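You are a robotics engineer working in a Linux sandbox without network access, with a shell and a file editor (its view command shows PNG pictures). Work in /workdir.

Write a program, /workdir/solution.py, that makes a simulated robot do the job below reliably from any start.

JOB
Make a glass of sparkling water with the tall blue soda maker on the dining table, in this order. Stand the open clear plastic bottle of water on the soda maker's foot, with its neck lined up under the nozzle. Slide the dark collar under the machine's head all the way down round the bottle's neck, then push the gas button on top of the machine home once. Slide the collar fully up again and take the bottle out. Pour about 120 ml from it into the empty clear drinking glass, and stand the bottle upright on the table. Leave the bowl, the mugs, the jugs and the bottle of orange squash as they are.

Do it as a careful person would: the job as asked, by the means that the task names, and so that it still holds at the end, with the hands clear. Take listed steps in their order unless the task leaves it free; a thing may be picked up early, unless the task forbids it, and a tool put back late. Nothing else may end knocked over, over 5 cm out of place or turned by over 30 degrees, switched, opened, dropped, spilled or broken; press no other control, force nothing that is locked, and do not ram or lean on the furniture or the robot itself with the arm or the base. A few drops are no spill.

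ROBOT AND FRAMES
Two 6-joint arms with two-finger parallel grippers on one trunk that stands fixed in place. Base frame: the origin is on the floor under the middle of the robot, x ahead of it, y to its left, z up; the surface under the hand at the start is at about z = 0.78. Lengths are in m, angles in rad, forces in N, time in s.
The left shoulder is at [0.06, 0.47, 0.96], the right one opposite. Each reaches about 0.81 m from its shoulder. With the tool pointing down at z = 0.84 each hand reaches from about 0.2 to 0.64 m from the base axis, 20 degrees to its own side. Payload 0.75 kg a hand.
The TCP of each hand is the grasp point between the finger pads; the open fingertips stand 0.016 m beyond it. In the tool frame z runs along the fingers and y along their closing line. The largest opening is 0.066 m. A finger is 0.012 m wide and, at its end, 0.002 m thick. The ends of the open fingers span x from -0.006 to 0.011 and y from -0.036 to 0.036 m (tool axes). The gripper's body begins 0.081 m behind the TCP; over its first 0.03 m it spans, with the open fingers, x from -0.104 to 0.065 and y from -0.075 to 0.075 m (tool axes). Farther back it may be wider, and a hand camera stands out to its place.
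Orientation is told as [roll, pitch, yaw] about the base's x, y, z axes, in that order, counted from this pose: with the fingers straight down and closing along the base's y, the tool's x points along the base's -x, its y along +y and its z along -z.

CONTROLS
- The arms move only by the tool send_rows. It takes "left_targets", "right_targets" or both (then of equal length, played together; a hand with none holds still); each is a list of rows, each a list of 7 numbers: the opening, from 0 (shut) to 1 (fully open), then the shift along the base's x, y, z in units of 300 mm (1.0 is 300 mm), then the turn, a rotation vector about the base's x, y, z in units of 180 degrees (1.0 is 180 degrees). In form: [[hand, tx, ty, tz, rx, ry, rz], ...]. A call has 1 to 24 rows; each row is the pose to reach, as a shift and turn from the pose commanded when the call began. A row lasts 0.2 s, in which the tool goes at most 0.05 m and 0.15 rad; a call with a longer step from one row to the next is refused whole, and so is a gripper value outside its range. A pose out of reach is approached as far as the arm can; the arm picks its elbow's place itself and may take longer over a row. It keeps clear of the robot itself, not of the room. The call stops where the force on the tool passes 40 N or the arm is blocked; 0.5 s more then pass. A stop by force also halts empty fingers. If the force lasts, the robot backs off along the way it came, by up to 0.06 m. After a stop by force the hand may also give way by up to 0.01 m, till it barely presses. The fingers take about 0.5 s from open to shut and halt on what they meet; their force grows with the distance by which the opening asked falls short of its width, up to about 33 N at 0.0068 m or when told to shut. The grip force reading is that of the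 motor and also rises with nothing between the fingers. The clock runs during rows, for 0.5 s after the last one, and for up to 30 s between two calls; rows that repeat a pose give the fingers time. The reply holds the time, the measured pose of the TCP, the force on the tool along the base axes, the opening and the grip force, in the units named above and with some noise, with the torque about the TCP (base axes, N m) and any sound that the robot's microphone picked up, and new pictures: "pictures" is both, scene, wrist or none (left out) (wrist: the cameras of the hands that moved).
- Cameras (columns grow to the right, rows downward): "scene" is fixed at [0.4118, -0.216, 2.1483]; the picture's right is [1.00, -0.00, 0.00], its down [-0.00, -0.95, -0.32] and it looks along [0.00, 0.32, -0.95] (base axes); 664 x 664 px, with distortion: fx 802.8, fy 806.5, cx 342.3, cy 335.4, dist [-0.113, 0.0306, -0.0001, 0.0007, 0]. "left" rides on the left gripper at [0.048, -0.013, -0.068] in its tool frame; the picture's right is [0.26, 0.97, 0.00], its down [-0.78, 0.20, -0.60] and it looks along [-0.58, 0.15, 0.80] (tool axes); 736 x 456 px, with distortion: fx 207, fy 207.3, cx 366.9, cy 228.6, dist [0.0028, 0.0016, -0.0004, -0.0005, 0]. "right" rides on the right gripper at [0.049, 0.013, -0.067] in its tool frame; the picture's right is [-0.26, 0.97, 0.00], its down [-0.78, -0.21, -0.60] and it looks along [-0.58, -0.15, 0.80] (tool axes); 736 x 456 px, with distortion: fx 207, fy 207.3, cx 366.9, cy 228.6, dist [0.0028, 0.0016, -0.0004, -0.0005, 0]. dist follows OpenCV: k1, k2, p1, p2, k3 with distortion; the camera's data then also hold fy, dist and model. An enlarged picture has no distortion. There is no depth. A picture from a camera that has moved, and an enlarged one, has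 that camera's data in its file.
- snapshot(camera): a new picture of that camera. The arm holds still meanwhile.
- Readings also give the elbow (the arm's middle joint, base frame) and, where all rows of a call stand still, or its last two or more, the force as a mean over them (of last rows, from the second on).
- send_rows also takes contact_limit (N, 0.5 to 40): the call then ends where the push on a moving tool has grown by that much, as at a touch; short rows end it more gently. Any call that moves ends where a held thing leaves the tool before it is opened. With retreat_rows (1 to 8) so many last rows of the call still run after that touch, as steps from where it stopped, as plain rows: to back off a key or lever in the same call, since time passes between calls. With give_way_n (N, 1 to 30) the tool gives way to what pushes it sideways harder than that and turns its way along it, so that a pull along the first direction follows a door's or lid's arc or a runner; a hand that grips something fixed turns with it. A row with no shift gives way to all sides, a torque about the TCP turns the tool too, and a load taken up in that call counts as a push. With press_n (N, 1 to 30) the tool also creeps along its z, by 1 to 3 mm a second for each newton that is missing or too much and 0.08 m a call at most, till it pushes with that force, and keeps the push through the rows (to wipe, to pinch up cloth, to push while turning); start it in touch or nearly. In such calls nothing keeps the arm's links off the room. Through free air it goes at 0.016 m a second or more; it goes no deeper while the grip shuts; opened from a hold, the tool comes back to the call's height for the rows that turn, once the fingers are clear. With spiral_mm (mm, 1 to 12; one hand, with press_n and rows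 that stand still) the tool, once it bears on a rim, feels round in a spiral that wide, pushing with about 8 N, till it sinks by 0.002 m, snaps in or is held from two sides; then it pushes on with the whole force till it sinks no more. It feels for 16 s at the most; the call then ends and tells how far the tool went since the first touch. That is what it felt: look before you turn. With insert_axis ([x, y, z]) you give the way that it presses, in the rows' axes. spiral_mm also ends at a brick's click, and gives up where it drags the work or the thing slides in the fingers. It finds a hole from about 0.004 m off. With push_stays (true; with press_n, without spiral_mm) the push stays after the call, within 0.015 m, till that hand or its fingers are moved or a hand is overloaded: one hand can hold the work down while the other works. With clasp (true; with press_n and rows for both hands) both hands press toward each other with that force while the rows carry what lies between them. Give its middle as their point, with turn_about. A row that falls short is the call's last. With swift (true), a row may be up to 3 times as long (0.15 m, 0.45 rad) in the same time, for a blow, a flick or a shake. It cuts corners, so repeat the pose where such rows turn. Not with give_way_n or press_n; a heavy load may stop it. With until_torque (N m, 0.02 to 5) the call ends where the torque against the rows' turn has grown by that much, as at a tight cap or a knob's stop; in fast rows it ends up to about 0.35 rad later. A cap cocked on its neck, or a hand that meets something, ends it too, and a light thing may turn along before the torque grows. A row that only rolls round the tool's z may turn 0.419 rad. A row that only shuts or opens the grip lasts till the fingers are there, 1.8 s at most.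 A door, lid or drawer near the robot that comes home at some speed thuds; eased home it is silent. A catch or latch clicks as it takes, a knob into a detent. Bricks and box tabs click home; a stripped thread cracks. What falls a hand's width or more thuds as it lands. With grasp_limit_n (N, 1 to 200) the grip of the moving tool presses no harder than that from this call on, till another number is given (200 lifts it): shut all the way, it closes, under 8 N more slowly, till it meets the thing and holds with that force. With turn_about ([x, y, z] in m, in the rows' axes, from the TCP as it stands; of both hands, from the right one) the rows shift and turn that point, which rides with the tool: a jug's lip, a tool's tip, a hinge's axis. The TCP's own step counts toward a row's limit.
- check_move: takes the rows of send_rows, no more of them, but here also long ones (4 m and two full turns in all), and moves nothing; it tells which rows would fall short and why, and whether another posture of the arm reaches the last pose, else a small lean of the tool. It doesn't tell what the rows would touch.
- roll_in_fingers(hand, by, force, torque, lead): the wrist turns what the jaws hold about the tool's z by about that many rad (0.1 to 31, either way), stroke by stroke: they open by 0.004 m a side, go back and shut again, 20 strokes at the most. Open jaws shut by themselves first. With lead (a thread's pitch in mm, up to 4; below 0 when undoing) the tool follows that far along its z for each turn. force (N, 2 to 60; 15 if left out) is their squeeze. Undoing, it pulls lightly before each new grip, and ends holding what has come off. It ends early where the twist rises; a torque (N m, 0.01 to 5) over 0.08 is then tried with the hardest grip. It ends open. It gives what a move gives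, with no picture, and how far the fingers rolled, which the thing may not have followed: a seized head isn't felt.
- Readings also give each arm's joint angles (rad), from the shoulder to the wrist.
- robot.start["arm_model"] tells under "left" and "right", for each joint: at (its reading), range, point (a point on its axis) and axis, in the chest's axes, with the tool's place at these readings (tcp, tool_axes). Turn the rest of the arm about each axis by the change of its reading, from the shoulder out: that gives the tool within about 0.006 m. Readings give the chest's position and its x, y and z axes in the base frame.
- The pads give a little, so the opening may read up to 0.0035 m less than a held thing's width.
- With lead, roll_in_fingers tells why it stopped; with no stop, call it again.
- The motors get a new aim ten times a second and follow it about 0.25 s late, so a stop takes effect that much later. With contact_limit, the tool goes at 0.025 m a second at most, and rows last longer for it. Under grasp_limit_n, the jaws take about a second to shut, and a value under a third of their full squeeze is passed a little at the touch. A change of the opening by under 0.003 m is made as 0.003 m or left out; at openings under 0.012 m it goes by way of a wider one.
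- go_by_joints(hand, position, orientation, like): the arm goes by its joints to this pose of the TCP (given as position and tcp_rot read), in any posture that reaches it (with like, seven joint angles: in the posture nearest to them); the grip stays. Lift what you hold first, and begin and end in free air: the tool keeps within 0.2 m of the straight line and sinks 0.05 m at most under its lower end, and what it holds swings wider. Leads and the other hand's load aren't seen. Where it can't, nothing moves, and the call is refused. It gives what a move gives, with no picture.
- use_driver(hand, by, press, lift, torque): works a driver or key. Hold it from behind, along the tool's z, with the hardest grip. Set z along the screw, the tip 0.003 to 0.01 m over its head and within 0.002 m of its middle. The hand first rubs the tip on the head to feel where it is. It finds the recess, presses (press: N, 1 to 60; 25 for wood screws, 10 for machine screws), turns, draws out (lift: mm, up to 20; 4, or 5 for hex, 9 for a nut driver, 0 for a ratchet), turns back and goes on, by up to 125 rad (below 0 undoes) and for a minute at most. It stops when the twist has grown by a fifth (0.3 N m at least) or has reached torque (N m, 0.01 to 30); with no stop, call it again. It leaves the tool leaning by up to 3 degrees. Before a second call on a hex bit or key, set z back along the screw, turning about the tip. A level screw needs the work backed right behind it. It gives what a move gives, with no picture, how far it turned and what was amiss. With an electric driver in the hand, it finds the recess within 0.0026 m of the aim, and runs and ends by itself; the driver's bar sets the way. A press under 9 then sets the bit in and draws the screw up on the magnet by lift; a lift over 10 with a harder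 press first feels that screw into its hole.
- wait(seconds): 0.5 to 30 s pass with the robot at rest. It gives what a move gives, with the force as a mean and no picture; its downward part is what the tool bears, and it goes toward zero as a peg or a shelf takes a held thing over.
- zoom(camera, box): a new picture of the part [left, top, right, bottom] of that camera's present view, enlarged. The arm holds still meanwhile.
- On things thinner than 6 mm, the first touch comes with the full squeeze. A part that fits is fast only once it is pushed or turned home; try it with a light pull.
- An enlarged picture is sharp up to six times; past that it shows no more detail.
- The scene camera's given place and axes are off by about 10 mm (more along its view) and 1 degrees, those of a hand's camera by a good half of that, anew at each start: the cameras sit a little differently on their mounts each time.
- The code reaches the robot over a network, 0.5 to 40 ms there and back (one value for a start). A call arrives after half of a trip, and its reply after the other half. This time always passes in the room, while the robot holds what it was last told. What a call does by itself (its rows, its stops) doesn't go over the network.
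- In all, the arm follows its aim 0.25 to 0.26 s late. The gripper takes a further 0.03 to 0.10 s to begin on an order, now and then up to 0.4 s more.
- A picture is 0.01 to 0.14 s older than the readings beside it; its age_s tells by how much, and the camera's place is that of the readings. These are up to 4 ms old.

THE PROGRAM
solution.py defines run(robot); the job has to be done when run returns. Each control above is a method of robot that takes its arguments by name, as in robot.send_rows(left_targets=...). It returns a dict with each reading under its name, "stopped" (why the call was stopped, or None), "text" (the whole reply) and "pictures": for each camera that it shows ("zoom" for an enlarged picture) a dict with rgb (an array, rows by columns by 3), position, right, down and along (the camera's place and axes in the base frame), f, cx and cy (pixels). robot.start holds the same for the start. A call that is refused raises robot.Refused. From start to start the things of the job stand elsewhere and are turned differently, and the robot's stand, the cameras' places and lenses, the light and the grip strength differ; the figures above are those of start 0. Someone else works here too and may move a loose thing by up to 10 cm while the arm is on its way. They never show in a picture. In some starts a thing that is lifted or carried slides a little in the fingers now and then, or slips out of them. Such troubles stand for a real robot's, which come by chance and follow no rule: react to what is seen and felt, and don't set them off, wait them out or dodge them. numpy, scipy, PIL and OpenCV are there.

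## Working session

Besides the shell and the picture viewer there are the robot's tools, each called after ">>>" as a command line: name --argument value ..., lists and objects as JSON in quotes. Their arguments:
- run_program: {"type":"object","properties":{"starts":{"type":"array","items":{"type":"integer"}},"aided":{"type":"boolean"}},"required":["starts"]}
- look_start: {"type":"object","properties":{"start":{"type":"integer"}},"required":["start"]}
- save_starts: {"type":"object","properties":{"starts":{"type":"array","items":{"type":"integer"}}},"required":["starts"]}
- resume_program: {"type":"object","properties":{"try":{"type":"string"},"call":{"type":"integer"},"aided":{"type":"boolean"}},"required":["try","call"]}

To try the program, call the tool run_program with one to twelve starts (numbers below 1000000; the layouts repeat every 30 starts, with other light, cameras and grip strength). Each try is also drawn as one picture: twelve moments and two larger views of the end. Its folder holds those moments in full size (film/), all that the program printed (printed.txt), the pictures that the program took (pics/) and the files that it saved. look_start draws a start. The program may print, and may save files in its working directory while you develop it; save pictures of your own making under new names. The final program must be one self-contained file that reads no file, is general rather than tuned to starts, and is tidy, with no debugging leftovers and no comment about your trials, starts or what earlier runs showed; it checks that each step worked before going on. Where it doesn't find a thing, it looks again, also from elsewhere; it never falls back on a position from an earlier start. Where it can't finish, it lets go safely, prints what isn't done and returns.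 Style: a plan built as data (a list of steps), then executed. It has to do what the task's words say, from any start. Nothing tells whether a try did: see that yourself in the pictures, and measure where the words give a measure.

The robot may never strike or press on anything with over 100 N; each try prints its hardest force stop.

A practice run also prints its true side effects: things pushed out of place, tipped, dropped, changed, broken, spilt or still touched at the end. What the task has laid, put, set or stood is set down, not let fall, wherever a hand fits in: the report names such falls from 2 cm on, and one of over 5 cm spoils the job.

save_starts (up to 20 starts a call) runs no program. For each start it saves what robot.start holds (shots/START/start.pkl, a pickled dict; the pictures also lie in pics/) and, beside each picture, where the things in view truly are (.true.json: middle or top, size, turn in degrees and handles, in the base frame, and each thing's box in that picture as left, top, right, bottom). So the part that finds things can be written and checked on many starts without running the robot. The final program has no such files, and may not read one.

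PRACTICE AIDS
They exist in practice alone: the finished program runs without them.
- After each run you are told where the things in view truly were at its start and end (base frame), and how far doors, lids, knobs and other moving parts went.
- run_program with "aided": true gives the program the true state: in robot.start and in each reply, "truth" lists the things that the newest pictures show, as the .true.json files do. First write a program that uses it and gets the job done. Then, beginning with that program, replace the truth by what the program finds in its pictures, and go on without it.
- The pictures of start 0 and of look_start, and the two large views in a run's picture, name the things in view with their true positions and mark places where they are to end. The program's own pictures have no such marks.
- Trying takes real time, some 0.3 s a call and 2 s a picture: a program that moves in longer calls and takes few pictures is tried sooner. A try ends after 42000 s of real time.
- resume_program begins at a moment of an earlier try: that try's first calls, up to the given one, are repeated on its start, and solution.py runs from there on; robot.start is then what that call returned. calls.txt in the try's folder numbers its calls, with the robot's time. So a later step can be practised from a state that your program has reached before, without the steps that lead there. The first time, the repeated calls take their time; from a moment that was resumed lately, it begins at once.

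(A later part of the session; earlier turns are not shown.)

```bash
cd /workdir; ls; wc -l parts/*; cat build.sh; cat parts/a_geom.py
```

```text
__pycache__
build.sh
parts
pics
runs
shots
solution.py
start0
tools
view
  323 parts/a_geom.py
  260 parts/b_vision.py
  156 parts/c_arm.py
   87 parts/d_eyes.py
   91 parts/dev0.py
   14 parts/dev_after.py
   84 parts/dev_log.py
  291 parts/e_job.py
  100 parts/f_pour.py
  119 parts/test1.py
   39 parts/z_plan.py
 1564 total
#!/bin/sh
cd /workdir/parts
cat a_geom.py b_vision.py c_arm.py d_eyes.py e_job.py f_pour.py z_plan.py "$@" > ../solution.py
python3 -m py_compile ../solution.py
"""Makes a glass of sparkling water with the soda maker, using the left arm.

Models of the fingers, the soda maker, the bottle and the glass are fitted to
edges in the pictures. One Kalman filter holds their places together with the
errors of the cameras and of the arm's readings. PLAN, at the end, lists the
steps. Lengths are in m, angles in rad, volumes in ml.
"""
from collections import namedtuple

import cv2
import numpy as np
from scipy.spatial import ConvexHull
from scipy.spatial.transform import Rotation

UP = np.array([0.0, 0.0, 1.0])
TABLE = 0.78
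FINGERS_DOWN = np.diag([-1.0, 1.0, -1.0])
deg = np.radians

# The soda maker: origin on the table under the nozzle, x towards its back.
Box = namedtuple("Box", "low high round")
FOOT = Box((-0.08, -0.065, 0.0), (0.1504, 0.065, 0.015), 0.0072)
COLUMN = Box((0.0643, -0.0532, 0.01), (0.1463, 0.0532, 0.40), 0.0264)
HEAD = Box((-0.0402, -0.0502, 0.353), (0.1457, 0.0502, 0.452), 0.0177)
TAB = Box((-0.064, -0.0175, 0.339), (-0.027, 0.0175, 0.344), 0.002)
TAB_GRIP = np.array([-0.062, 0.0, 0.3415])
COLLAR_RADIUS, COLLAR_FOOT, COLLAR_TRAVEL = 0.0295, 0.328, 0.095
NOZZLE_RADIUS, NOZZLE_TIP = 0.003, 0.2565
BUTTON, BUTTON_RADIUS = np.array([0.02, 0.0, 0.459]), 0.0177
DISPLAY_HALF_WIDTH, DISPLAY_LOW, DISPLAY_HIGH = 0.0253, 0.3975, 0.414

# Turned shapes, as (radius, height) from the base up. The bottle's origin is
# the point in its neck that the fingers close on.
NECK = 0.218
BOTTLE = ((0.039, -NECK), (0.039, 0.150 - NECK), (0.0187, 0.204 - NECK), (0.0183, 0.228 - NECK))
BOTTLE_RING = (0.039, 0.150 - NECK)
GLASS = ((0.0285, 0.0), (0.035, 0.095))
GLASS_INSIDE = ((0.0266, 0.004), (0.0328, 0.095))

# Edges of a finger in tool axes (y counted outwards from its pad), each with
# the side on which the air lies.
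FINGER_EDGES = (
    ((0.0001, -0.0002, 0.0157), (-0.0178, 0.0046, -0.035), (0, -1, 0)),
    ((0.0001, -0.0002, 0.0157), (0.0075, -0.0001, 0.0159), (0, -1, 0)),
    ((0.00996, 0.0022, 0.015), (0.01545, 0.0137, -0.012), (1, 0, 0)),
)
FINGER_HULL = ConvexHull([(-0.001, -0.001, 0.017), (0.009, -0.001, 0.017), (0.011, 0.003, 0.016),
                          (0.022, 0.034, -0.035), (-0.036, 0.005, -0.085), (-0.036, 0.045, -0.085),
                          (0.026, 0.005, -0.085), (0.027, 0.045, -0.085)]).equations
FINGERTIP = np.array([0.0075, 0.0, 0.016])  # the corner that pushes the button
RAIL = Box((-0.03, -0.1, -0.1), (0.0, 0.1, -0.052), 0.0)
WRIST = Box((-0.06, -0.055, -0.3), (0.075, 0.055, -0.052), 0.0)


class Failed(Exception):
    """A step could not be done."""


# ---------------------------------------------------------------- geometry

def turn(vector):
    return cv2.Rodrigues(np.asarray(vector, float))[0]


def turn_between(a, b):
    """Rotation vector, in base axes, that takes orientation a to b."""
    return Rotation.from_matrix(b @ a.T).as_rotvec()


def unit(v):
    return v / (np.linalg.norm(v, axis=-1, keepdims=True) + 1e-12)


def flat(v):
    """Length over the table."""
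    return np.hypot(v[..., 0], v[..., 1])


def gap_to(box, points):
    """Distance over the table from points to a box."""
    return flat(points - np.clip(points, box.low, box.high))


def squared_up(axes):
    u, _, vt = np.linalg.svd(np.array(axes, float).T)
    return u @ vt


def direction(heading):
    return np.array([np.cos(heading), np.sin(heading), 0.0])


def heading_of(v):
    return np.arctan2(v[1], v[0])


def attitude(heading, pitch=0.0, roll=0.0):
    """Tool axes for fingers along a heading, pitched down from level.

    With no roll the camera is underneath and the fingers close sideways.
    """
    return (turn(heading * UP) @ turn([0, pitch - np.pi / 2, 0])
            @ FINGERS_DOWN @ turn(roll * UP))


class Pose(namedtuple("Pose", "p R")):
    """A place and axes."""

    def __matmul__(self, other):
        return Pose(self.p + self.R @ other.p, self.R @ other.R)

    def inverse(self):
        return Pose(-self.R.T @ self.p, self.R.T)

    def place(self, points):
        return np.asarray(points) @ self.R.T + self.p

    def nudged(self, twist):
        return Pose(self.p + twist[:3], turn(twist[3:]) @ self.R)

    def shifted(self, shift):
        return Pose(self.p + shift, self.R)

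    def twist_to(self, other):
        return np.r_[other.p - self.p, turn_between(self.R, other.R)]


def standing(x, y, height=0.0):
    return Pose(np.array([x, y, TABLE + height]), np.eye(3))


def tool_reading(reply):
    axes = Rotation.from_euler("xyz", reply["left_tcp_rot"]).as_matrix()
    return Pose(np.array(reply["left_position"], float), axes @ FINGERS_DOWN)


class Linkage:
    """Kinematics of the left arm, over its six moving joints."""

    def __init__(self, start):
        model = start["arm_model"]["left"]
        chest = Pose(np.array(start["chest position"]), squared_up(start["chest axes"]))
        self.moving = np.flatnonzero(np.ptp(model["range"], axis=1) > 0)
        self.rest = np.array(model["at"])[self.moving]
        self.limits = np.array(model["range"])[self.moving]
        self.points = chest.place(model["point"])[self.moving]
        self.axes = unit(np.array(model["axis"])[self.moving]) @ chest.R.T
        self.tool = chest @ Pose(np.array(model["tcp"]), squared_up(model["tool_axes"]))
        self.shoulder = self.points[1]

    def joints(self, reply):
        return np.array(reply["left_joint angles"])[self.moving]

    def forward(self, q):
        """The tool's pose and its Jacobian."""
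        link, points, axes = Pose(np.zeros(3), np.eye(3)), [], []
        for point, axis, angle in zip(self.points, self.axes, q - self.rest):
            points.append(link.place(point))
            axes.append(link.R @ axis)
            swing = turn(axis * angle)
            link = link @ Pose(point - swing @ point, swing)
        tool = link @ self.tool
        return tool, np.vstack([np.cross(axes, tool.p - points).T, np.transpose(axes)])

    def solve(self, goal, q, in_plane=False):
        """Joint angles near q for a pose, and how far they miss it.

        In plane, the forearm is not rolled and the tool's heading is left free.
        """
        weight = np.array([1, 1, 1, 0.3, 0.3, 0 if in_plane else 0.3])
        used = np.array([1, 1, 1, 0 if in_plane else 1, 1, 1])
        for _ in range(80):
            tool, jacobian = self.forward(q)
            if in_plane:
                veer = heading_of(tool.R[:, 2]) - heading_of(goal.R[:, 2])
                goal = Pose(goal.p, turn(veer * UP) @ goal.R)
            miss, jacobian = tool.twist_to(goal) * weight, jacobian * weight[:, None] * used
            if np.linalg.norm(miss) < 1e-4:
                break
            step = jacobian.T @ np.linalg.solve(jacobian @ jacobian.T + 2e-4 * np.eye(6), miss)
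            q = np.clip(q + step / max(1.0, np.abs(step).max() / 0.3), *self.limits.T)
        return q, np.linalg.norm(miss)

    def heading_to(self, point):
        return heading_of(point - self.shoulder)


# ---------------------------------------------------------------- outlines

class Outline(namedtuple("Outline", "points along outward kind")):
    """Points on the edges that a thing shows, and what kind of edge each is."""

    def only(self, keep):
        return Outline(*(part[keep] for part in self))


def joined(outlines):
    return Outline(*map(np.concatenate, zip(*outlines)))


def line(a, b, outward, kind, spacing):
    a, b = np.asarray(a, float), np.asarray(b, float)
    n = max(2, int(np.linalg.norm(b - a) / spacing))
    points = a + np.outer((np.arange(n) + 0.5) / n, b - a)
    return Outline(points, np.tile(unit(b - a), (n, 1)),
                   np.tile(np.asarray(outward, float), (n, 1)), np.full(n, kind))


def circle(radius, height, kind, lean=0.0, count=48):
    angles = np.arange(count) * 2 * np.pi / count
    radial = np.c_[np.cos(angles), np.sin(angles), np.zeros(count)]
    return Outline(radius * radial + height * UP, np.cross(UP, radial),
                   radial + lean * UP, np.full(count, kind))


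def box_outline(box, eye, kind, spacing):
    low, high = np.add(box.low, box.round), np.subtract(box.high, box.round)
    edges = []
    for a, b, c in ((0, 1, 2), (1, 2, 0), (2, 0, 1)):
        for side_b, side_c in ((-1, -1), (-1, 1), (1, -1), (1, 1)):
            start = low.copy()
            start[b], start[c] = (high if side_b > 0 else low)[b], (high if side_c > 0 else low)[c]
            end = start.copy()
            end[a] = high[a]
            sight = (eye - start)[[b, c]]
            spread = np.arccos(min(1.0, box.round / np.linalg.norm(sight)))
            for angle in heading_of(sight) + spread * np.array([-1, 1]):
                normal = np.zeros(3)
                normal[b], normal[c] = np.cos(angle), np.sin(angle)
                if normal[b] * side_b >= 0 and normal[c] * side_c >= 0:
                    bulge = box.round * normal
                    edges.append(line(start + bulge, end + bulge, normal, kind, spacing))
    return joined(edges)


def flank_outline(profile, eye, kind, spacing):
    """The straight side edges of a turned shape."""
    edges = [circle(0, 0, kind).only(slice(0))]
    for (r0, z0), (r1, z1) in zip(profile, profile[1:]):
        reach = (r0 + (r1 - r0) / (z1 - z0) * (eye[2] - z0)) / np.hypot(eye[0], eye[1])
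        if abs(reach) < 1:
            for side in (-1, 1):
                radial = direction(heading_of(eye) + side * np.arccos(reach))
                edges.append(line(r0 * radial + z0 * UP, r1 * radial + z1 * UP, radial, kind, spacing))
    return joined(edges)


def turned_outline(profile, eye, kind, spacing):
    """Side edges, and the arcs where a face seen meets a face turned away."""
    edges = [flank_outline(profile, eye, kind, spacing)]
    corners = np.array([(0, profile[0][1]), *profile, (0, profile[-1][1])])
    runs = unit(np.diff(corners, axis=0))
    for (radius, height), below, above in zip(profile, runs, runs[1:]):
        if below[0] * above[1] - below[1] * above[0] > 0:
            lean = -(below[0] + above[0]) / (below[1] + above[1])
            arc = circle(radius, height, kind, lean, int(2 * np.pi * radius / spacing))
            sight = eye - arc.points
            out, up = (sight[:, :2] * arc.outward[:, :2]).sum(1), sight[:, 2]
            edges.append(arc.only((out * below[1] - up * below[0]) * (out * above[1] - up * above[0]) < 0))
    return joined(edges)


def crosses(planes, points, eye, reach=1.0):
    """Whether the sight lines meet a convex body, up to reach times the points' distance."""
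    start, rate = planes[:, :3] @ eye + planes[:, 3], (points - eye) @ planes[:, :3].T + 1e-12
    enter = np.where(rate < 0, -start / rate, 0).max(1)
    leave = np.where(rate > 0, -start / rate, reach).min(1)
    return np.maximum(enter, 0) < np.minimum(leave, reach)


def box_planes(box):
    margin = 0.25 * box.round
    return np.r_[np.c_[-np.eye(3), np.add(box.low, margin)], np.c_[np.eye(3), np.subtract(margin, box.high)]]


def behind_fingers(points, eye, opening):
    """Whether the gripper hides these points; all is given in tool axes."""
    pad = np.array([0, opening / 2, 0])
    hidden = [crosses(FINGER_HULL, points * mirror - pad, eye * mirror - pad) for mirror in ((1, 1, 1), (1, -1, 1))]
    return np.any(hidden, axis=0) | crosses(box_planes(RAIL), points, eye)


def machine_outline(eye):
    body, edges = (FOOT, COLUMN, HEAD), []
    for box in body:
        edge = box_outline(box, eye, "blue", 0.006)
        covered = [crosses(box_planes(other), edge.points, eye, 9.0) for other in body if other is not box]
        edges.append(edge.only(~np.any(covered, axis=0)))
    if eye[2] > BUTTON[2] + 0.05:
        rim = circle(BUTTON_RADIUS, 0.0, "pale", count=24)
        rim = rim._replace(points=rim.points + BUTTON)
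        edges.append(rim.only(rim.outward @ (eye - BUTTON) < 0))
    if (HEAD.low[0] - eye[0]) > 0.3 * np.linalg.norm(eye - (HEAD.low[0], 0, DISPLAY_LOW)):
        x, y = HEAD.low[0], DISPLAY_HALF_WIDTH
        for side, z in ((-1, DISPLAY_LOW), (1, DISPLAY_HIGH)):
            edges.append(line((x, -y, z), (x, y, z), side * UP, "pale", 0.005))
            edges.append(line((x, side * y, DISPLAY_LOW), (x, side * y, DISPLAY_HIGH), (0, side, 0), "pale", 0.005))
    return joined(edges)


def collar_outline(eye):
    nozzle = ((NOZZLE_RADIUS, NOZZLE_TIP), (NOZZLE_RADIUS, COLLAR_FOOT - 0.02))
    tab = box_outline(TAB, eye, "dark", 0.002)
    return joined([tab.only(tab.points[:, 0] < -COLLAR_RADIUS - 0.003),
                   flank_outline(nozzle, eye, "any", 0.005)])


def bottle_outline(eye):
    return joined([turned_outline(BOTTLE, eye, "clear", 0.004), circle(*BOTTLE_RING, "ring")])


def glass_outline(eye):
    rim = circle(GLASS[-1][0] - 0.001, GLASS[-1][1], "rim")
    return joined([turned_outline(GLASS, eye, "faint", 0.004), rim.only(rim.outward @ eye > 0)])


def fingers_outline(opening):
    edges = []
    for side in (-1, 1):
        mirror, pad = np.array([1, side, 1]), np.array([0, side * opening / 2, 0])
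        edges += [line(mirror * a + pad, mirror * b + pad, mirror * air, "dark", 0.002)
                  for a, b, air in FINGER_EDGES]
    return joined(edges)
```

```bash
cd /workdir; cat parts/b_vision.py
```

```text
OUTLINES = {"machine": machine_outline, "collar": collar_outline,
            "bottle": bottle_outline, "glass": glass_outline}


# ---------------------------------------------------------------- pictures

def blueness(rgb):
    return np.clip((rgb[..., 2] - rgb[..., 0]) / (rgb[..., 2] + rgb[..., 0] + 20), -0.1, 0.2)


def edge_strength(kind, inner, middle, outer):
    """How much three colours across a place look like an edge; 1 is plain."""
    if kind in ("blue", "pale", "any"):
        contrast = np.linalg.norm(inner - outer, axis=-1) / 25
        bluer = (blueness(inner) - blueness(outer)) / 0.05
        return contrast * np.clip({"blue": bluer, "pale": -bluer, "any": 1}[kind], -1, 1)
    if kind == "dark":
        inner, outer = inner.mean(-1), outer.mean(-1)
        return (outer - inner) / 25 * np.clip((170 - inner) / 30, 0, 1) * np.clip((outer - 30) / 30, 0, 1)
    if kind in ("ring", "rim"):
        inner, outer = middle, np.minimum(inner, outer)
    darker = 2 * (outer - inner) / (outer + inner + 30)
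    return darker[..., 0] / {"clear": 0.10, "faint": 0.04, "ring": 0.12, "rim": 0.04}[kind]


class View:
    """A picture from the hand's camera or the scene camera, with the arm's readings."""

    def __init__(self, picture, reading, on_hand):
        self.picture, self.reading, self.on_hand = picture, reading, on_hand
        self.told = Pose(np.array(picture["position"], float),
                         squared_up([picture["right"], picture["down"], picture["along"]]))
        self.rgb = np.asarray(picture["rgb"], np.float32)
        self.size = np.array(self.rgb.shape[1::-1])
        self.blurred = {}

    def project(self, seen):
        """Pixels of points that are given in the camera's axes."""
        pic = self.picture
        depth = np.maximum(seen[..., 2], 1e-3)
        x, y = seen[..., 0] / depth, seen[..., 1] / depth
        if "dist" in pic:
            k1, k2, p1, p2, k3 = pic["dist"]
            r2 = np.minimum(x * x + y * y, 1.5 * ((self.size / 2 / pic["f"]) ** 2).sum())
            bulge = 1 + r2 * (k1 + r2 * (k2 + r2 * k3))
            x, y = (x * bulge + 2 * p1 * x * y + p2 * (r2 + 2 * x * x),
                    y * bulge + 2 * p2 * x * y + p1 * (r2 + 2 * y * y))
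        return np.stack([pic["cx"] + pic["f"] * x, pic["cy"] + pic.get("fy", pic["f"]) * y], -1)

    def shows(self, pixels):
        return np.all((pixels > 2) & (pixels < self.size - 3), axis=-1)

    def colours(self, pixels, blur=0.6):
        if blur not in self.blurred:
            self.blurred[blur] = cv2.GaussianBlur(self.rgb, (0, 0), blur)
        grid = np.clip(pixels, -9, 9999).astype(np.float32)
        return cv2.remap(self.blurred[blur], grid, None, cv2.INTER_LINEAR, borderMode=cv2.BORDER_REPLICATE)

    def lay(self, outline, relative):
        """The part of an outline in view, its pixels, outward normals and line widths."""
        seen = relative.place(outline.points)
        keep = (seen[:, 2] > 0.015) & self.shows(self.project(seen))
        keep &= (outline.kind != "ring") | (seen[:, 2] < 0.0015 * self.picture["f"])
        outline, seen = outline.only(keep), seen[keep]
        pixels = self.project(seen)
        run = self.project(seen + 1e-4 * outline.along @ relative.R.T) - pixels
        away = self.project(seen + 1e-4 * outline.outward @ relative.R.T) - pixels
        normals = unit(run[:, ::-1] * (1, -1))
        normals *= np.where((normals * away).sum(1) < 0, -1, 1)[:, None]
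        thin = np.isin(outline.kind, ("ring", "rim"))
        reach = np.where(thin, 1.5 + 0.001 * self.picture["f"] / seen[:, 2], 1.0)
        return outline, pixels, normals, reach

    def strengths(self, kinds, pixels, normals, reach, blur=0.6):
        """Edge strengths for each outline point (rows) at its trial pixels (columns)."""
        tap = (normals * np.maximum(reach, 1.5 * blur)[:, None])[:, None]
        found = np.zeros(pixels.shape[:2])
        for kind in np.unique(kinds):
            rows = kinds == kind
            found[rows] = edge_strength(kind, *(self.colours(pixels[rows] + side * tap[rows], blur)
                                                for side in (-1, 0, 1)))
        return found * self.shows(pixels)

    def support(self, kinds, pixels, normals, reach, blur):
        """How well an outline is borne out at each trial place. Glass makes no strong edges."""
        found = self.strengths(kinds, pixels, normals, reach, blur)
        opaque = np.isin(kinds, ("faint", "rim"))[:, None] & (np.abs(found) > 7)
        return np.where(opaque, -0.5, np.clip(found, -0.5, 1)).mean(0)

    def nearest_edges(self, kinds, pixels, normals, reach, window):
        """Distance of each point's edge along its normal, and its strength."""
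        steps = np.arange(-window - 0.5, window + 0.6, 0.5)
        found = self.strengths(kinds, pixels[:, None] + normals[:, None] * steps[:, None], normals, reach)
        before, peak, after = found[:, :-2], found[:, 1:-1], found[:, 2:]
        steps = steps[1:-1]
        merit = np.clip(peak, 0, 1.5) * ((peak >= before) & (peak > after))
        best = np.arange(len(found)), (merit * np.exp(-0.7 * (steps / window) ** 2)).argmax(1)
        bend = np.minimum(before[best] - 2 * peak[best] + after[best], -1e-6)
        offset = steps[best[1]] + np.clip(0.25 * (before[best] - after[best]) / bend, -0.25, 0.25)
        return offset, np.minimum(merit[best], 1)


Reading = namedtuple("Reading", "tool joints rest opening")


# ---------------------------------------------------------------- the filter

class Belief:
    """Where everything is, as six corrections to each of a few frames."""

    FRAMES = ("scene", "mount", "joints", "machine", "collar", "bottle", "glass")

    def __init__(self, links):
        self.links = links
        self.slot = {name: np.arange(6) + 6 * i for i, name in enumerate(self.FRAMES)}
        self.x = np.zeros(6 * len(self.FRAMES))
        self.P = np.eye(len(self.x))
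        self.home, self.parent = {}, {}
        origin = Pose(np.zeros(3), np.eye(3))
        self.put("scene", origin, [0.012] * 3 + [0.015] * 3)
        self.put("mount", origin, [0.005] * 3 + [0.006] * 3)
        self.put("joints", origin, [0.03] * 6)
        self.put("collar", origin, [1e-4] * 6, "machine")

    def put(self, name, pose, doubt, parent=None):
        """Starts a frame afresh; its parent is the room, the hand or the machine."""
        slot = self.slot[name]
        self.home[name], self.parent[name] = pose, parent
        self.x[slot] = self.P[slot] = self.P[:, slot] = 0
        self.P[slot, slot] = np.square(doubt)

    def stand(self, name, pose, doubt):
        self.put(name, pose, [doubt, doubt, 3e-4, 1e-3, 1e-3, 0.1 if name == "machine" else 1e-3])

    def loosen(self, name, doubt):
        self.P[self.slot[name], self.slot[name]] += np.square(doubt)

    def saved(self):
        return self.x.copy(), self.P.copy(), dict(self.home), dict(self.parent)

    def restore(self, saved):
        self.x, self.P, self.home, self.parent = (part.copy() for part in saved)

    def local(self, name, x=None):
        return self.home[name].nudged((self.x if x is None else x)[self.slot[name]])

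    def pose(self, name, reading=None, x=None):
        x = self.x if x is None else x
        if name in ("hand", "fingers"):
            return self.links.forward(reading.joints + x[self.slot["joints"]])[0] @ reading.rest
        local = self.local(name, x)
        return self.pose(self.parent[name], reading, x) @ local if self.parent[name] else local

    def camera(self, view, x=None):
        x = self.x if x is None else x
        if not view.on_hand:
            return view.told.nudged(x[self.slot["scene"]])
        mount = (view.reading.tool.inverse() @ view.told).nudged(x[self.slot["mount"]])
        return self.pose("hand", view.reading, x) @ mount

    def relative(self, view, name, x=None):
        return self.camera(view, x).inverse() @ self.pose(name, view.reading, x)

    def lay(self, view, name, x=None):
        relative = self.relative(view, name, x)
        if name == "fingers":
            return view.lay(fingers_outline(view.reading.opening), relative)
        return view.lay(self.unhidden(view, OUTLINES[name](relative.inverse().p), relative), relative)

    def unhidden(self, view, outline, relative):
        """The part of an outline that neither the hand nor the machine's head covers."""
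        seen, camera = relative.place(outline.points), self.camera(view)
        lens = self.pose("hand", view.reading).inverse() @ camera
        hidden = behind_fingers(lens.place(seen), lens.p, view.reading.opening)
        if not view.on_hand:
            hidden |= crosses(box_planes(WRIST), lens.place(seen), lens.p)
            if "machine" in self.home:
                lens = self.pose("machine").inverse() @ camera
                hidden |= crosses(box_planes(HEAD), lens.place(seen), lens.p) & (outline.kind != "blue") & (outline.kind != "pale")
        return outline.only(~hidden)

    def slopes(self, view, name, points, x):
        """How the pixels of a thing's points move with each state."""
        frames = {"joints", "mount" if view.on_hand else "scene", name, self.parent.get(name)}
        pixels = view.project(self.relative(view, name, x).place(points))
        slopes = np.zeros((len(points), 2, len(x)))
        for i in np.concatenate([self.slot[frame] for frame in frames & set(self.FRAMES)]):
            moved = x.copy()
            moved[i] += 1e-6
            slopes[..., i] = (view.project(self.relative(view, name, moved).place(points)) - pixels) / 1e-6
        return slopes

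    def snap(self, view, name, x):
        """Tries the likeliest ways in which a thing may be off in the picture."""
        outline, pixels, normals, reach = self.lay(view, name, x)
        if len(pixels) < 12:
            return x
        root = np.linalg.cholesky(self.P)
        slopes = self.slopes(view, name, outline.points, x) @ root
        _, sizes, modes = np.linalg.svd(slopes.reshape(-1, len(x)), full_matrices=False)
        sizes, modes, step = sizes[:4] / np.sqrt(len(pixels)), modes[:4], 1.5
        while np.prod(2 * (3 * sizes / step).astype(int) + 1) > 15000:
            step *= 1.1
        counts = (3 * sizes / step).astype(int)
        trials = np.stack(np.meshgrid(*(np.arange(-n, n + 1) * step / size
                                        for n, size in zip(counts, sizes))), -1).reshape(-1, 4)
        few = slice(None, None, 1 + len(pixels) // 120)
        moved = pixels[few, None] + np.swapaxes(slopes[few] @ modes.T @ trials.T, 1, 2)
        support = view.support(outline.kind[few], moved, normals[few], reach[few], round(0.6 * step))
        return x + root @ modes.T @ trials[(support - 0.004 * (trials ** 2).sum(1)).argmax()]

    def fit(self, view, names, x=None, windows=(7, 5, 3, 2, 2)):
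        """Fits outlines to edges: the new states, their covariance, the share of each that fits."""
        x = self.x if x is None else x
        prior, shares = np.linalg.inv(self.P), {}
        for window in windows:
            rows, offsets, trust = [], [], []
            for name in names:
                outline, pixels, normals, reach = self.lay(view, name, x)
                offset, strength = view.nearest_edges(outline.kind, pixels, normals, reach, window)
                shares[name] = ((strength > 0.4) & (np.abs(offset) < 1.3)).sum() / max(len(pixels), 20)
                rows.append(np.einsum("nij,ni->nj", self.slopes(view, name, outline.points, x), normals))
                offsets.append(offset)
                trust.append(strength * (strength > 0.25))
            rows, offsets, trust = map(np.concatenate, (rows, offsets, trust))
            step = np.zeros(len(x))
            for scale in window * np.array([1.0, 0.5, 0.3, 0.3]):
                weights = trust / (1 + ((offsets - rows @ step) / scale) ** 2) / 1.5 ** 2
                information = prior + rows.T @ (rows * weights[:, None])
                step = np.linalg.solve(information, rows.T @ (weights * offsets) + prior @ (self.x - x))
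            x = x + step
        covariance = np.linalg.inv(information)
        return x, (covariance + covariance.T) / 2, shares

    def observe(self, view, name, needed):
        """Takes in what a picture tells of a thing, if enough of its outline is there."""
        fits = [self.fit(view, [name], x) for x in (self.x, self.snap(view, name, self.x))]
        x, covariance, shares = max(fits, key=lambda fit: fit[2][name])
        if shares[name] >= needed:
            self.x, self.P = x, covariance
        return shares[name]

    def sweep(self, view, name, low, high, height=0.0, step=0.002, blur=0.6):
        """Tries a thing all over a part of the table: (support, pose), best first."""
        camera, found = self.camera(view).inverse(), []
        tiles = np.ceil(np.subtract(high, low) / 0.06).astype(int)
        size = np.subtract(high, low) / tiles
        shifts = np.stack(np.meshgrid(*(np.arange(-s / 2, s / 2, step) for s in size), [0.0]), -1).reshape(-1, 3)
        for tile in np.ndindex(*tiles):
            pose = standing(*(low + (np.array(tile) + 0.5) * size), height)
            relative = camera @ pose
            whole = OUTLINES[name](relative.inverse().p).only(slice(None, None, 2))
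            outline, _, normals, reach = view.lay(self.unhidden(view, whole, relative), relative)
            if len(reach) >= 0.3 * len(whole.kind):
                pixels = view.project(relative.place(outline.points)[:, None] + shifts @ camera.R.T)
                support = view.support(outline.kind, pixels, normals, reach, blur)
                found.append((support.max(), pose.shifted(shifts[support.argmax()])))
        return sorted(found, key=lambda entry: -entry[0])
```

```bash
cd /workdir; cat parts/c_arm.py parts/d_eyes.py
```

```text
# ---------------------------------------------------------------- the arm

class Halted(Failed):
    """A move ended before its goal."""


class Arm:
    """Moves the left hand to true poses, allowing for friction and for the readings' errors.

    A joint trails its aim by one lag when it turns up and by another when it
    turns down. Both are learnt on the way, and taken up before each move.
    """

    SAG = np.array([0, 0.021, 0.013, 0, 0.015, 0])  # per m of lever, under the bottle

    def __init__(self, robot, links, belief):
        self.robot, self.links, self.belief = robot, links, belief
        self.grip, self.reading, self.strained = 1.0, None, False
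        self.note(robot.start)
        tool = self.reading.tool
        plumb = turn(np.cross(tool.R[:, 2], -UP)) @ tool.R
        self.aim = links.solve(Pose(tool.p, plumb), self.reading.joints)[0]
        self.lag_up = np.array([0.003, -0.002, 0.001, 0.003, 0.003, 0.003])
        self.lag_down = np.array([-0.003, -0.02, -0.012, -0.003, -0.003, -0.003])

    def note(self, reply):
        tool, joints = tool_reading(reply), self.links.joints(reply)
        if self.reading is not None:
            moved = np.abs(joints - self.reading.joints).max()
            self.belief.loosen("joints", min(0.001 + 0.03 * moved, 0.015))
        rest = self.links.forward(joints)[0].inverse() @ tool
        self.reply, self.reading = reply, Reading(tool, joints, rest, reply["left_opening"])

    @property
    def pose(self):
        return self.belief.pose("hand", self.reading)

    @property
    def joints(self):
        return self.reading.joints + self.belief.x[self.belief.slot["joints"]]

    def solve(self, goal, q, in_plane):
        q, miss = self.links.solve(goal @ self.reading.rest.inverse(), q, in_plane)
        if miss > 0.003:
            raise Failed("a place is out of reach")
        return q

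    def play(self, aims):
        """Sends one row for each set of joint angles."""
        for first in range(0, len(aims), 20):
            batch, origin = aims[first:first + 20], self.links.forward(self.aim)[0]
            twists = [origin.twist_to(self.links.forward(q)[0]) for q in batch]
            rows = [[self.grip, *map(float, np.r_[t[:3] / 0.3, t[3:] / np.pi])] for t in twists]
            self.note(self.robot.send_rows(left_targets=rows))
            self.aim = batch[-1]
            if self.reply["stopped"] or "out of reach" in self.reply["text"]:
                self.aim = self.reading.joints
                raise Halted(self.reply["stopped"] or "a place is out of reach")

    def travel(self, path, pace, touching=False):
        """Follows a path of true joint angles at up to pace per row, easing in and out."""
        before = self.reading.joints
        path = np.array(path) + (before - self.joints)
        lag, aims = self.aim - before, [self.aim]
        spare = 0.08 * (self.lag_up - self.lag_down)
        if self.strained and not touching:
            lag = np.clip(lag, self.lag_down + 3 * spare, self.lag_up - 3 * spare)
        self.strained = touching
        for here, there in zip(path, path[1:]):
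            lag = np.where(there - here > 0.0007, np.maximum(lag, self.lag_up - spare), lag)
            lag = np.where(there - here < -0.0007, np.minimum(lag, self.lag_down + spare), lag)
            aims += [here + lag, there + lag]
        self.play(self.paced(np.array(aims), pace))
        if not touching:
            lag, moved, last = self.aim - self.reading.joints, self.reading.joints - before, path[-1] - path[-2]
            self.lag_up = np.where((moved > 0.004) & (last > 0), lag, self.lag_up)
            self.lag_down = np.where((moved < -0.004) & (last < 0), lag, self.lag_down)

    def paced(self, path, pace):
        poses = [self.links.forward(q)[0] for q in path]
        twists = np.array([a.twist_to(b) for a, b in zip(poses, poses[1:])])
        cost = np.maximum(np.linalg.norm(twists[:, :3], axis=1), np.linalg.norm(twists[:, 3:], axis=1) / 3.3)
        cost = np.r_[0, np.cumsum(cost + 1e-9)]
        steps = np.arange(int(cost[-1] / pace) + 2)
        speeds = np.minimum(1, 0.5 * (1 + np.minimum(steps, steps[::-1])))
        marks = np.cumsum(speeds) / speeds.sum() * cost[-1]
        return np.column_stack([np.interp(marks, cost, joint) for joint in path.T])

    def bear(self, load):
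        """Allows for taking the bottle up (1) or for being rid of it (-1)."""
        sag = load * self.SAG * self.links.forward(self.reading.joints)[1][2]
        self.lag_up, self.lag_down = self.lag_up + sag, self.lag_down + sag
        self.belief.loosen("joints", 0.01)

    def swing(self, q, pace=0.035):
        self.travel(np.linspace(self.joints, q, 30), pace)

    def move(self, goal, pace=0.025, in_plane=True, touching=False):
        """Goes straight to a pose."""
        start, path = self.pose, [self.joints]
        twist = start.twist_to(goal)
        count = 1 + int(max(np.linalg.norm(twist[:3]) / 0.02, np.linalg.norm(twist[3:]) / 0.08))
        for part in np.arange(1, count + 1) / count:
            path.append(self.solve(start.nudged(part * twist), path[-1], in_plane))
        self.travel(path, pace, touching)

    def settle(self, goal, within=0.001, in_plane=True, tries=5):
        """Takes out what sag and friction leave of the way to a pose."""
        for _ in range(tries):
            miss = self.pose.twist_to(self.links.forward(self.solve(goal, self.joints, in_plane))[0] @ self.reading.rest)
            if np.linalg.norm(miss[:3]) < within and np.linalg.norm(miss[3:]) < 8 * within:
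                break
            self.move(goal, 0.015, in_plane)

    def glide(self, goal, stride=0.025, in_plane=True):
        """Goes straight to a pose in short strides, each of which corrects the last."""
        start = self.pose
        twist = start.twist_to(goal)
        count = 1 + int(np.linalg.norm(twist[:3]) / stride)
        for part in np.arange(1, count + 1) / count:
            self.move(start.nudged(part * twist), 0.015, in_plane)

    def set_grip(self, grip):
        """Stops pressing, if the arm does, and then moves the fingers."""
        if self.strained:
            self.travel([self.joints] * 2, 0.015)
        if grip != self.grip:
            self.grip = grip
            self.play([self.aim] * 4)

    def wait(self, seconds):
        self.note(self.robot.wait(seconds=seconds))

    def level(self, point, pitch=0.0, roll=0.0):
        """The hand at a point, with the fingers pointing away from the shoulder."""
        return Pose(np.array(point, float), attitude(self.links.heading_to(point), pitch, roll))

    def short_of(self, pose, distance):
        """A pose drawn back along its fingers, as far as the arm can fold."""
        room = np.linalg.norm((pose.p - self.links.shoulder)[:2]) - 0.31
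        return pose.shifted(-np.clip(room, 0, distance) * direction(heading_of(pose.R[:, 2])))

    def rise(self, heading, pitch=0.0):
        """Folds the arm, with the hand above the bottle and clear of the soda maker."""
        point = self.links.shoulder + 0.34 * direction(heading) + (0.16 + 0.05 * pitch) * UP
        self.swing(self.solve(self.level(point, pitch), np.array([-heading, -0.3, 2.5, 0, pitch - 0.7, 0]), True))

    def go(self, goal):
        """Takes the empty hand to a pose; where it has to swing or tip, it rises first."""
        here, there = self.links.heading_to(self.pose.p), self.links.heading_to(goal.p)
        if abs(here - there) > deg(10) or self.pose.R[2, 2] < -0.2:
            self.rise(here)
            self.rise(there)
        self.move(goal)


# ---------------------------------------------------------------- looking

class Eyes:
    """Finds things from above, and refines their places with the hand's camera."""

    NEEDED = {"bottle": 0.48, "glass": 0.68}  # share of the outline that proves a find
    LOOKOUTS = deg([-50, 10, -25])

    def __init__(self, robot, arm, belief):
        self.robot, self.arm, self.belief = robot, arm, belief
        self.latest = {camera: View(robot.start["pictures"][camera], arm.reading, camera == "left")
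                       for camera in ("scene", "left")}

    def view(self, camera):
        picture = self.robot.snapshot(camera=camera)["pictures"][camera]
        self.latest[camera] = View(picture, self.arm.reading, camera == "left")
        return self.latest[camera]

    def close_up(self, camera, point, width=0.38):
        """An enlarged picture round a point. The camera has not moved since its last picture."""
        whole = self.latest[camera]
        seen = self.belief.camera(whole).inverse().place(point)
        half = min(whole.picture["f"] * width / 2 / max(seen[2], 0.1), whole.size.min() / 2)
        centre = np.clip(whole.project(seen), half, whole.size - half)
        box = np.r_[centre - half, centre + half].round().astype(int).tolist()
        return View(self.robot.zoom(camera=camera, box=box)["pictures"]["zoom"], self.arm.reading, whole.on_hand)

    def look(self, *names):
        """Refines the soda maker and these things from the hand; tells how well the last one fits."""
        view = self.view("left")
        return [self.belief.observe(view, name, 0.3) for name in ("machine", *names)][-1]

    def resting(self, name, point):
        """The pose of the bottle or glass if it stands at a point, on the table or on the foot."""
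        on_foot = gap_to(FOOT, self.belief.pose("machine").inverse().place(point)) == 0
        return standing(*point[:2], on_foot * FOOT.high[2] + (name == "bottle") * NECK)

    def locate(self, name, near=None, camera="scene"):
        """Searches a hand's breadth round a point, or round where the thing was last seen."""
        belief = self.belief
        near = self.resting(name, belief.pose(name).p if near is None else near).p
        view = self.close_up(camera, np.r_[near[:2], (TABLE + near[2]) / 2])
        other = ({"bottle", "glass"} - {name}).pop()
        best, most = belief.saved(), self.NEEDED[name]
        before = best
        for _, pose in belief.sweep(view, name, near[:2] - 0.115, near[:2] + 0.115, near[2] - TABLE, 0.0015, 1.5)[:3]:
            belief.restore(before)
            if other not in belief.home or flat(belief.pose(other, view.reading).p - pose.p) > 0.06:
                belief.stand(name, self.resting(name, pose.p), 0.003)
                share = belief.observe(view, name, most)
                if share >= most:
                    best, most = belief.saved(), share
        belief.restore(best)
        return best is not before

    def views(self):
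        """Pictures to search in: as things stand, then with the hand at other places."""
        yield "scene", self.view("scene")
        for heading in self.LOOKOUTS:
            self.arm.rise(self.arm.links.heading_to(self.arm.pose.p))
            self.arm.rise(heading, deg(70))
            yield "scene", self.view("scene")
            yield "left", self.view("left")

    def find_machine(self):
        for camera, view in self.views():
            for _, pose in self.belief.sweep(view, "machine", (0.42, -0.3), (0.8, 0.6), 0.0, 0.01, 3)[:2]:
                before = self.belief.saved()
                self.belief.stand("machine", pose, 0.03)
                if self.belief.observe(view, "machine", 0.5) >= 0.5:
                    self.belief.loosen("machine", [0.005, 0.005, 0, 0, 0, 0.02])
                    return
                self.belief.restore(before)
        raise Failed("the soda maker is not to be seen")

    def find(self, name):
        """Searches the whole table in front of the soda maker's back."""
        x, y, _ = self.belief.pose("machine").p
        for camera, view in self.views():
            if view.on_hand:
                self.belief.observe(view, "machine", 0.4)
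            found = self.belief.sweep(view, name, (0.3, y - 0.5), (x + 0.06, y + 0.4), (name == "bottle") * NECK)
            if any(self.locate(name, pose.p, camera) for _, pose in found[:3]):
                return
        raise Failed(f"the {name} is not to be seen")
```

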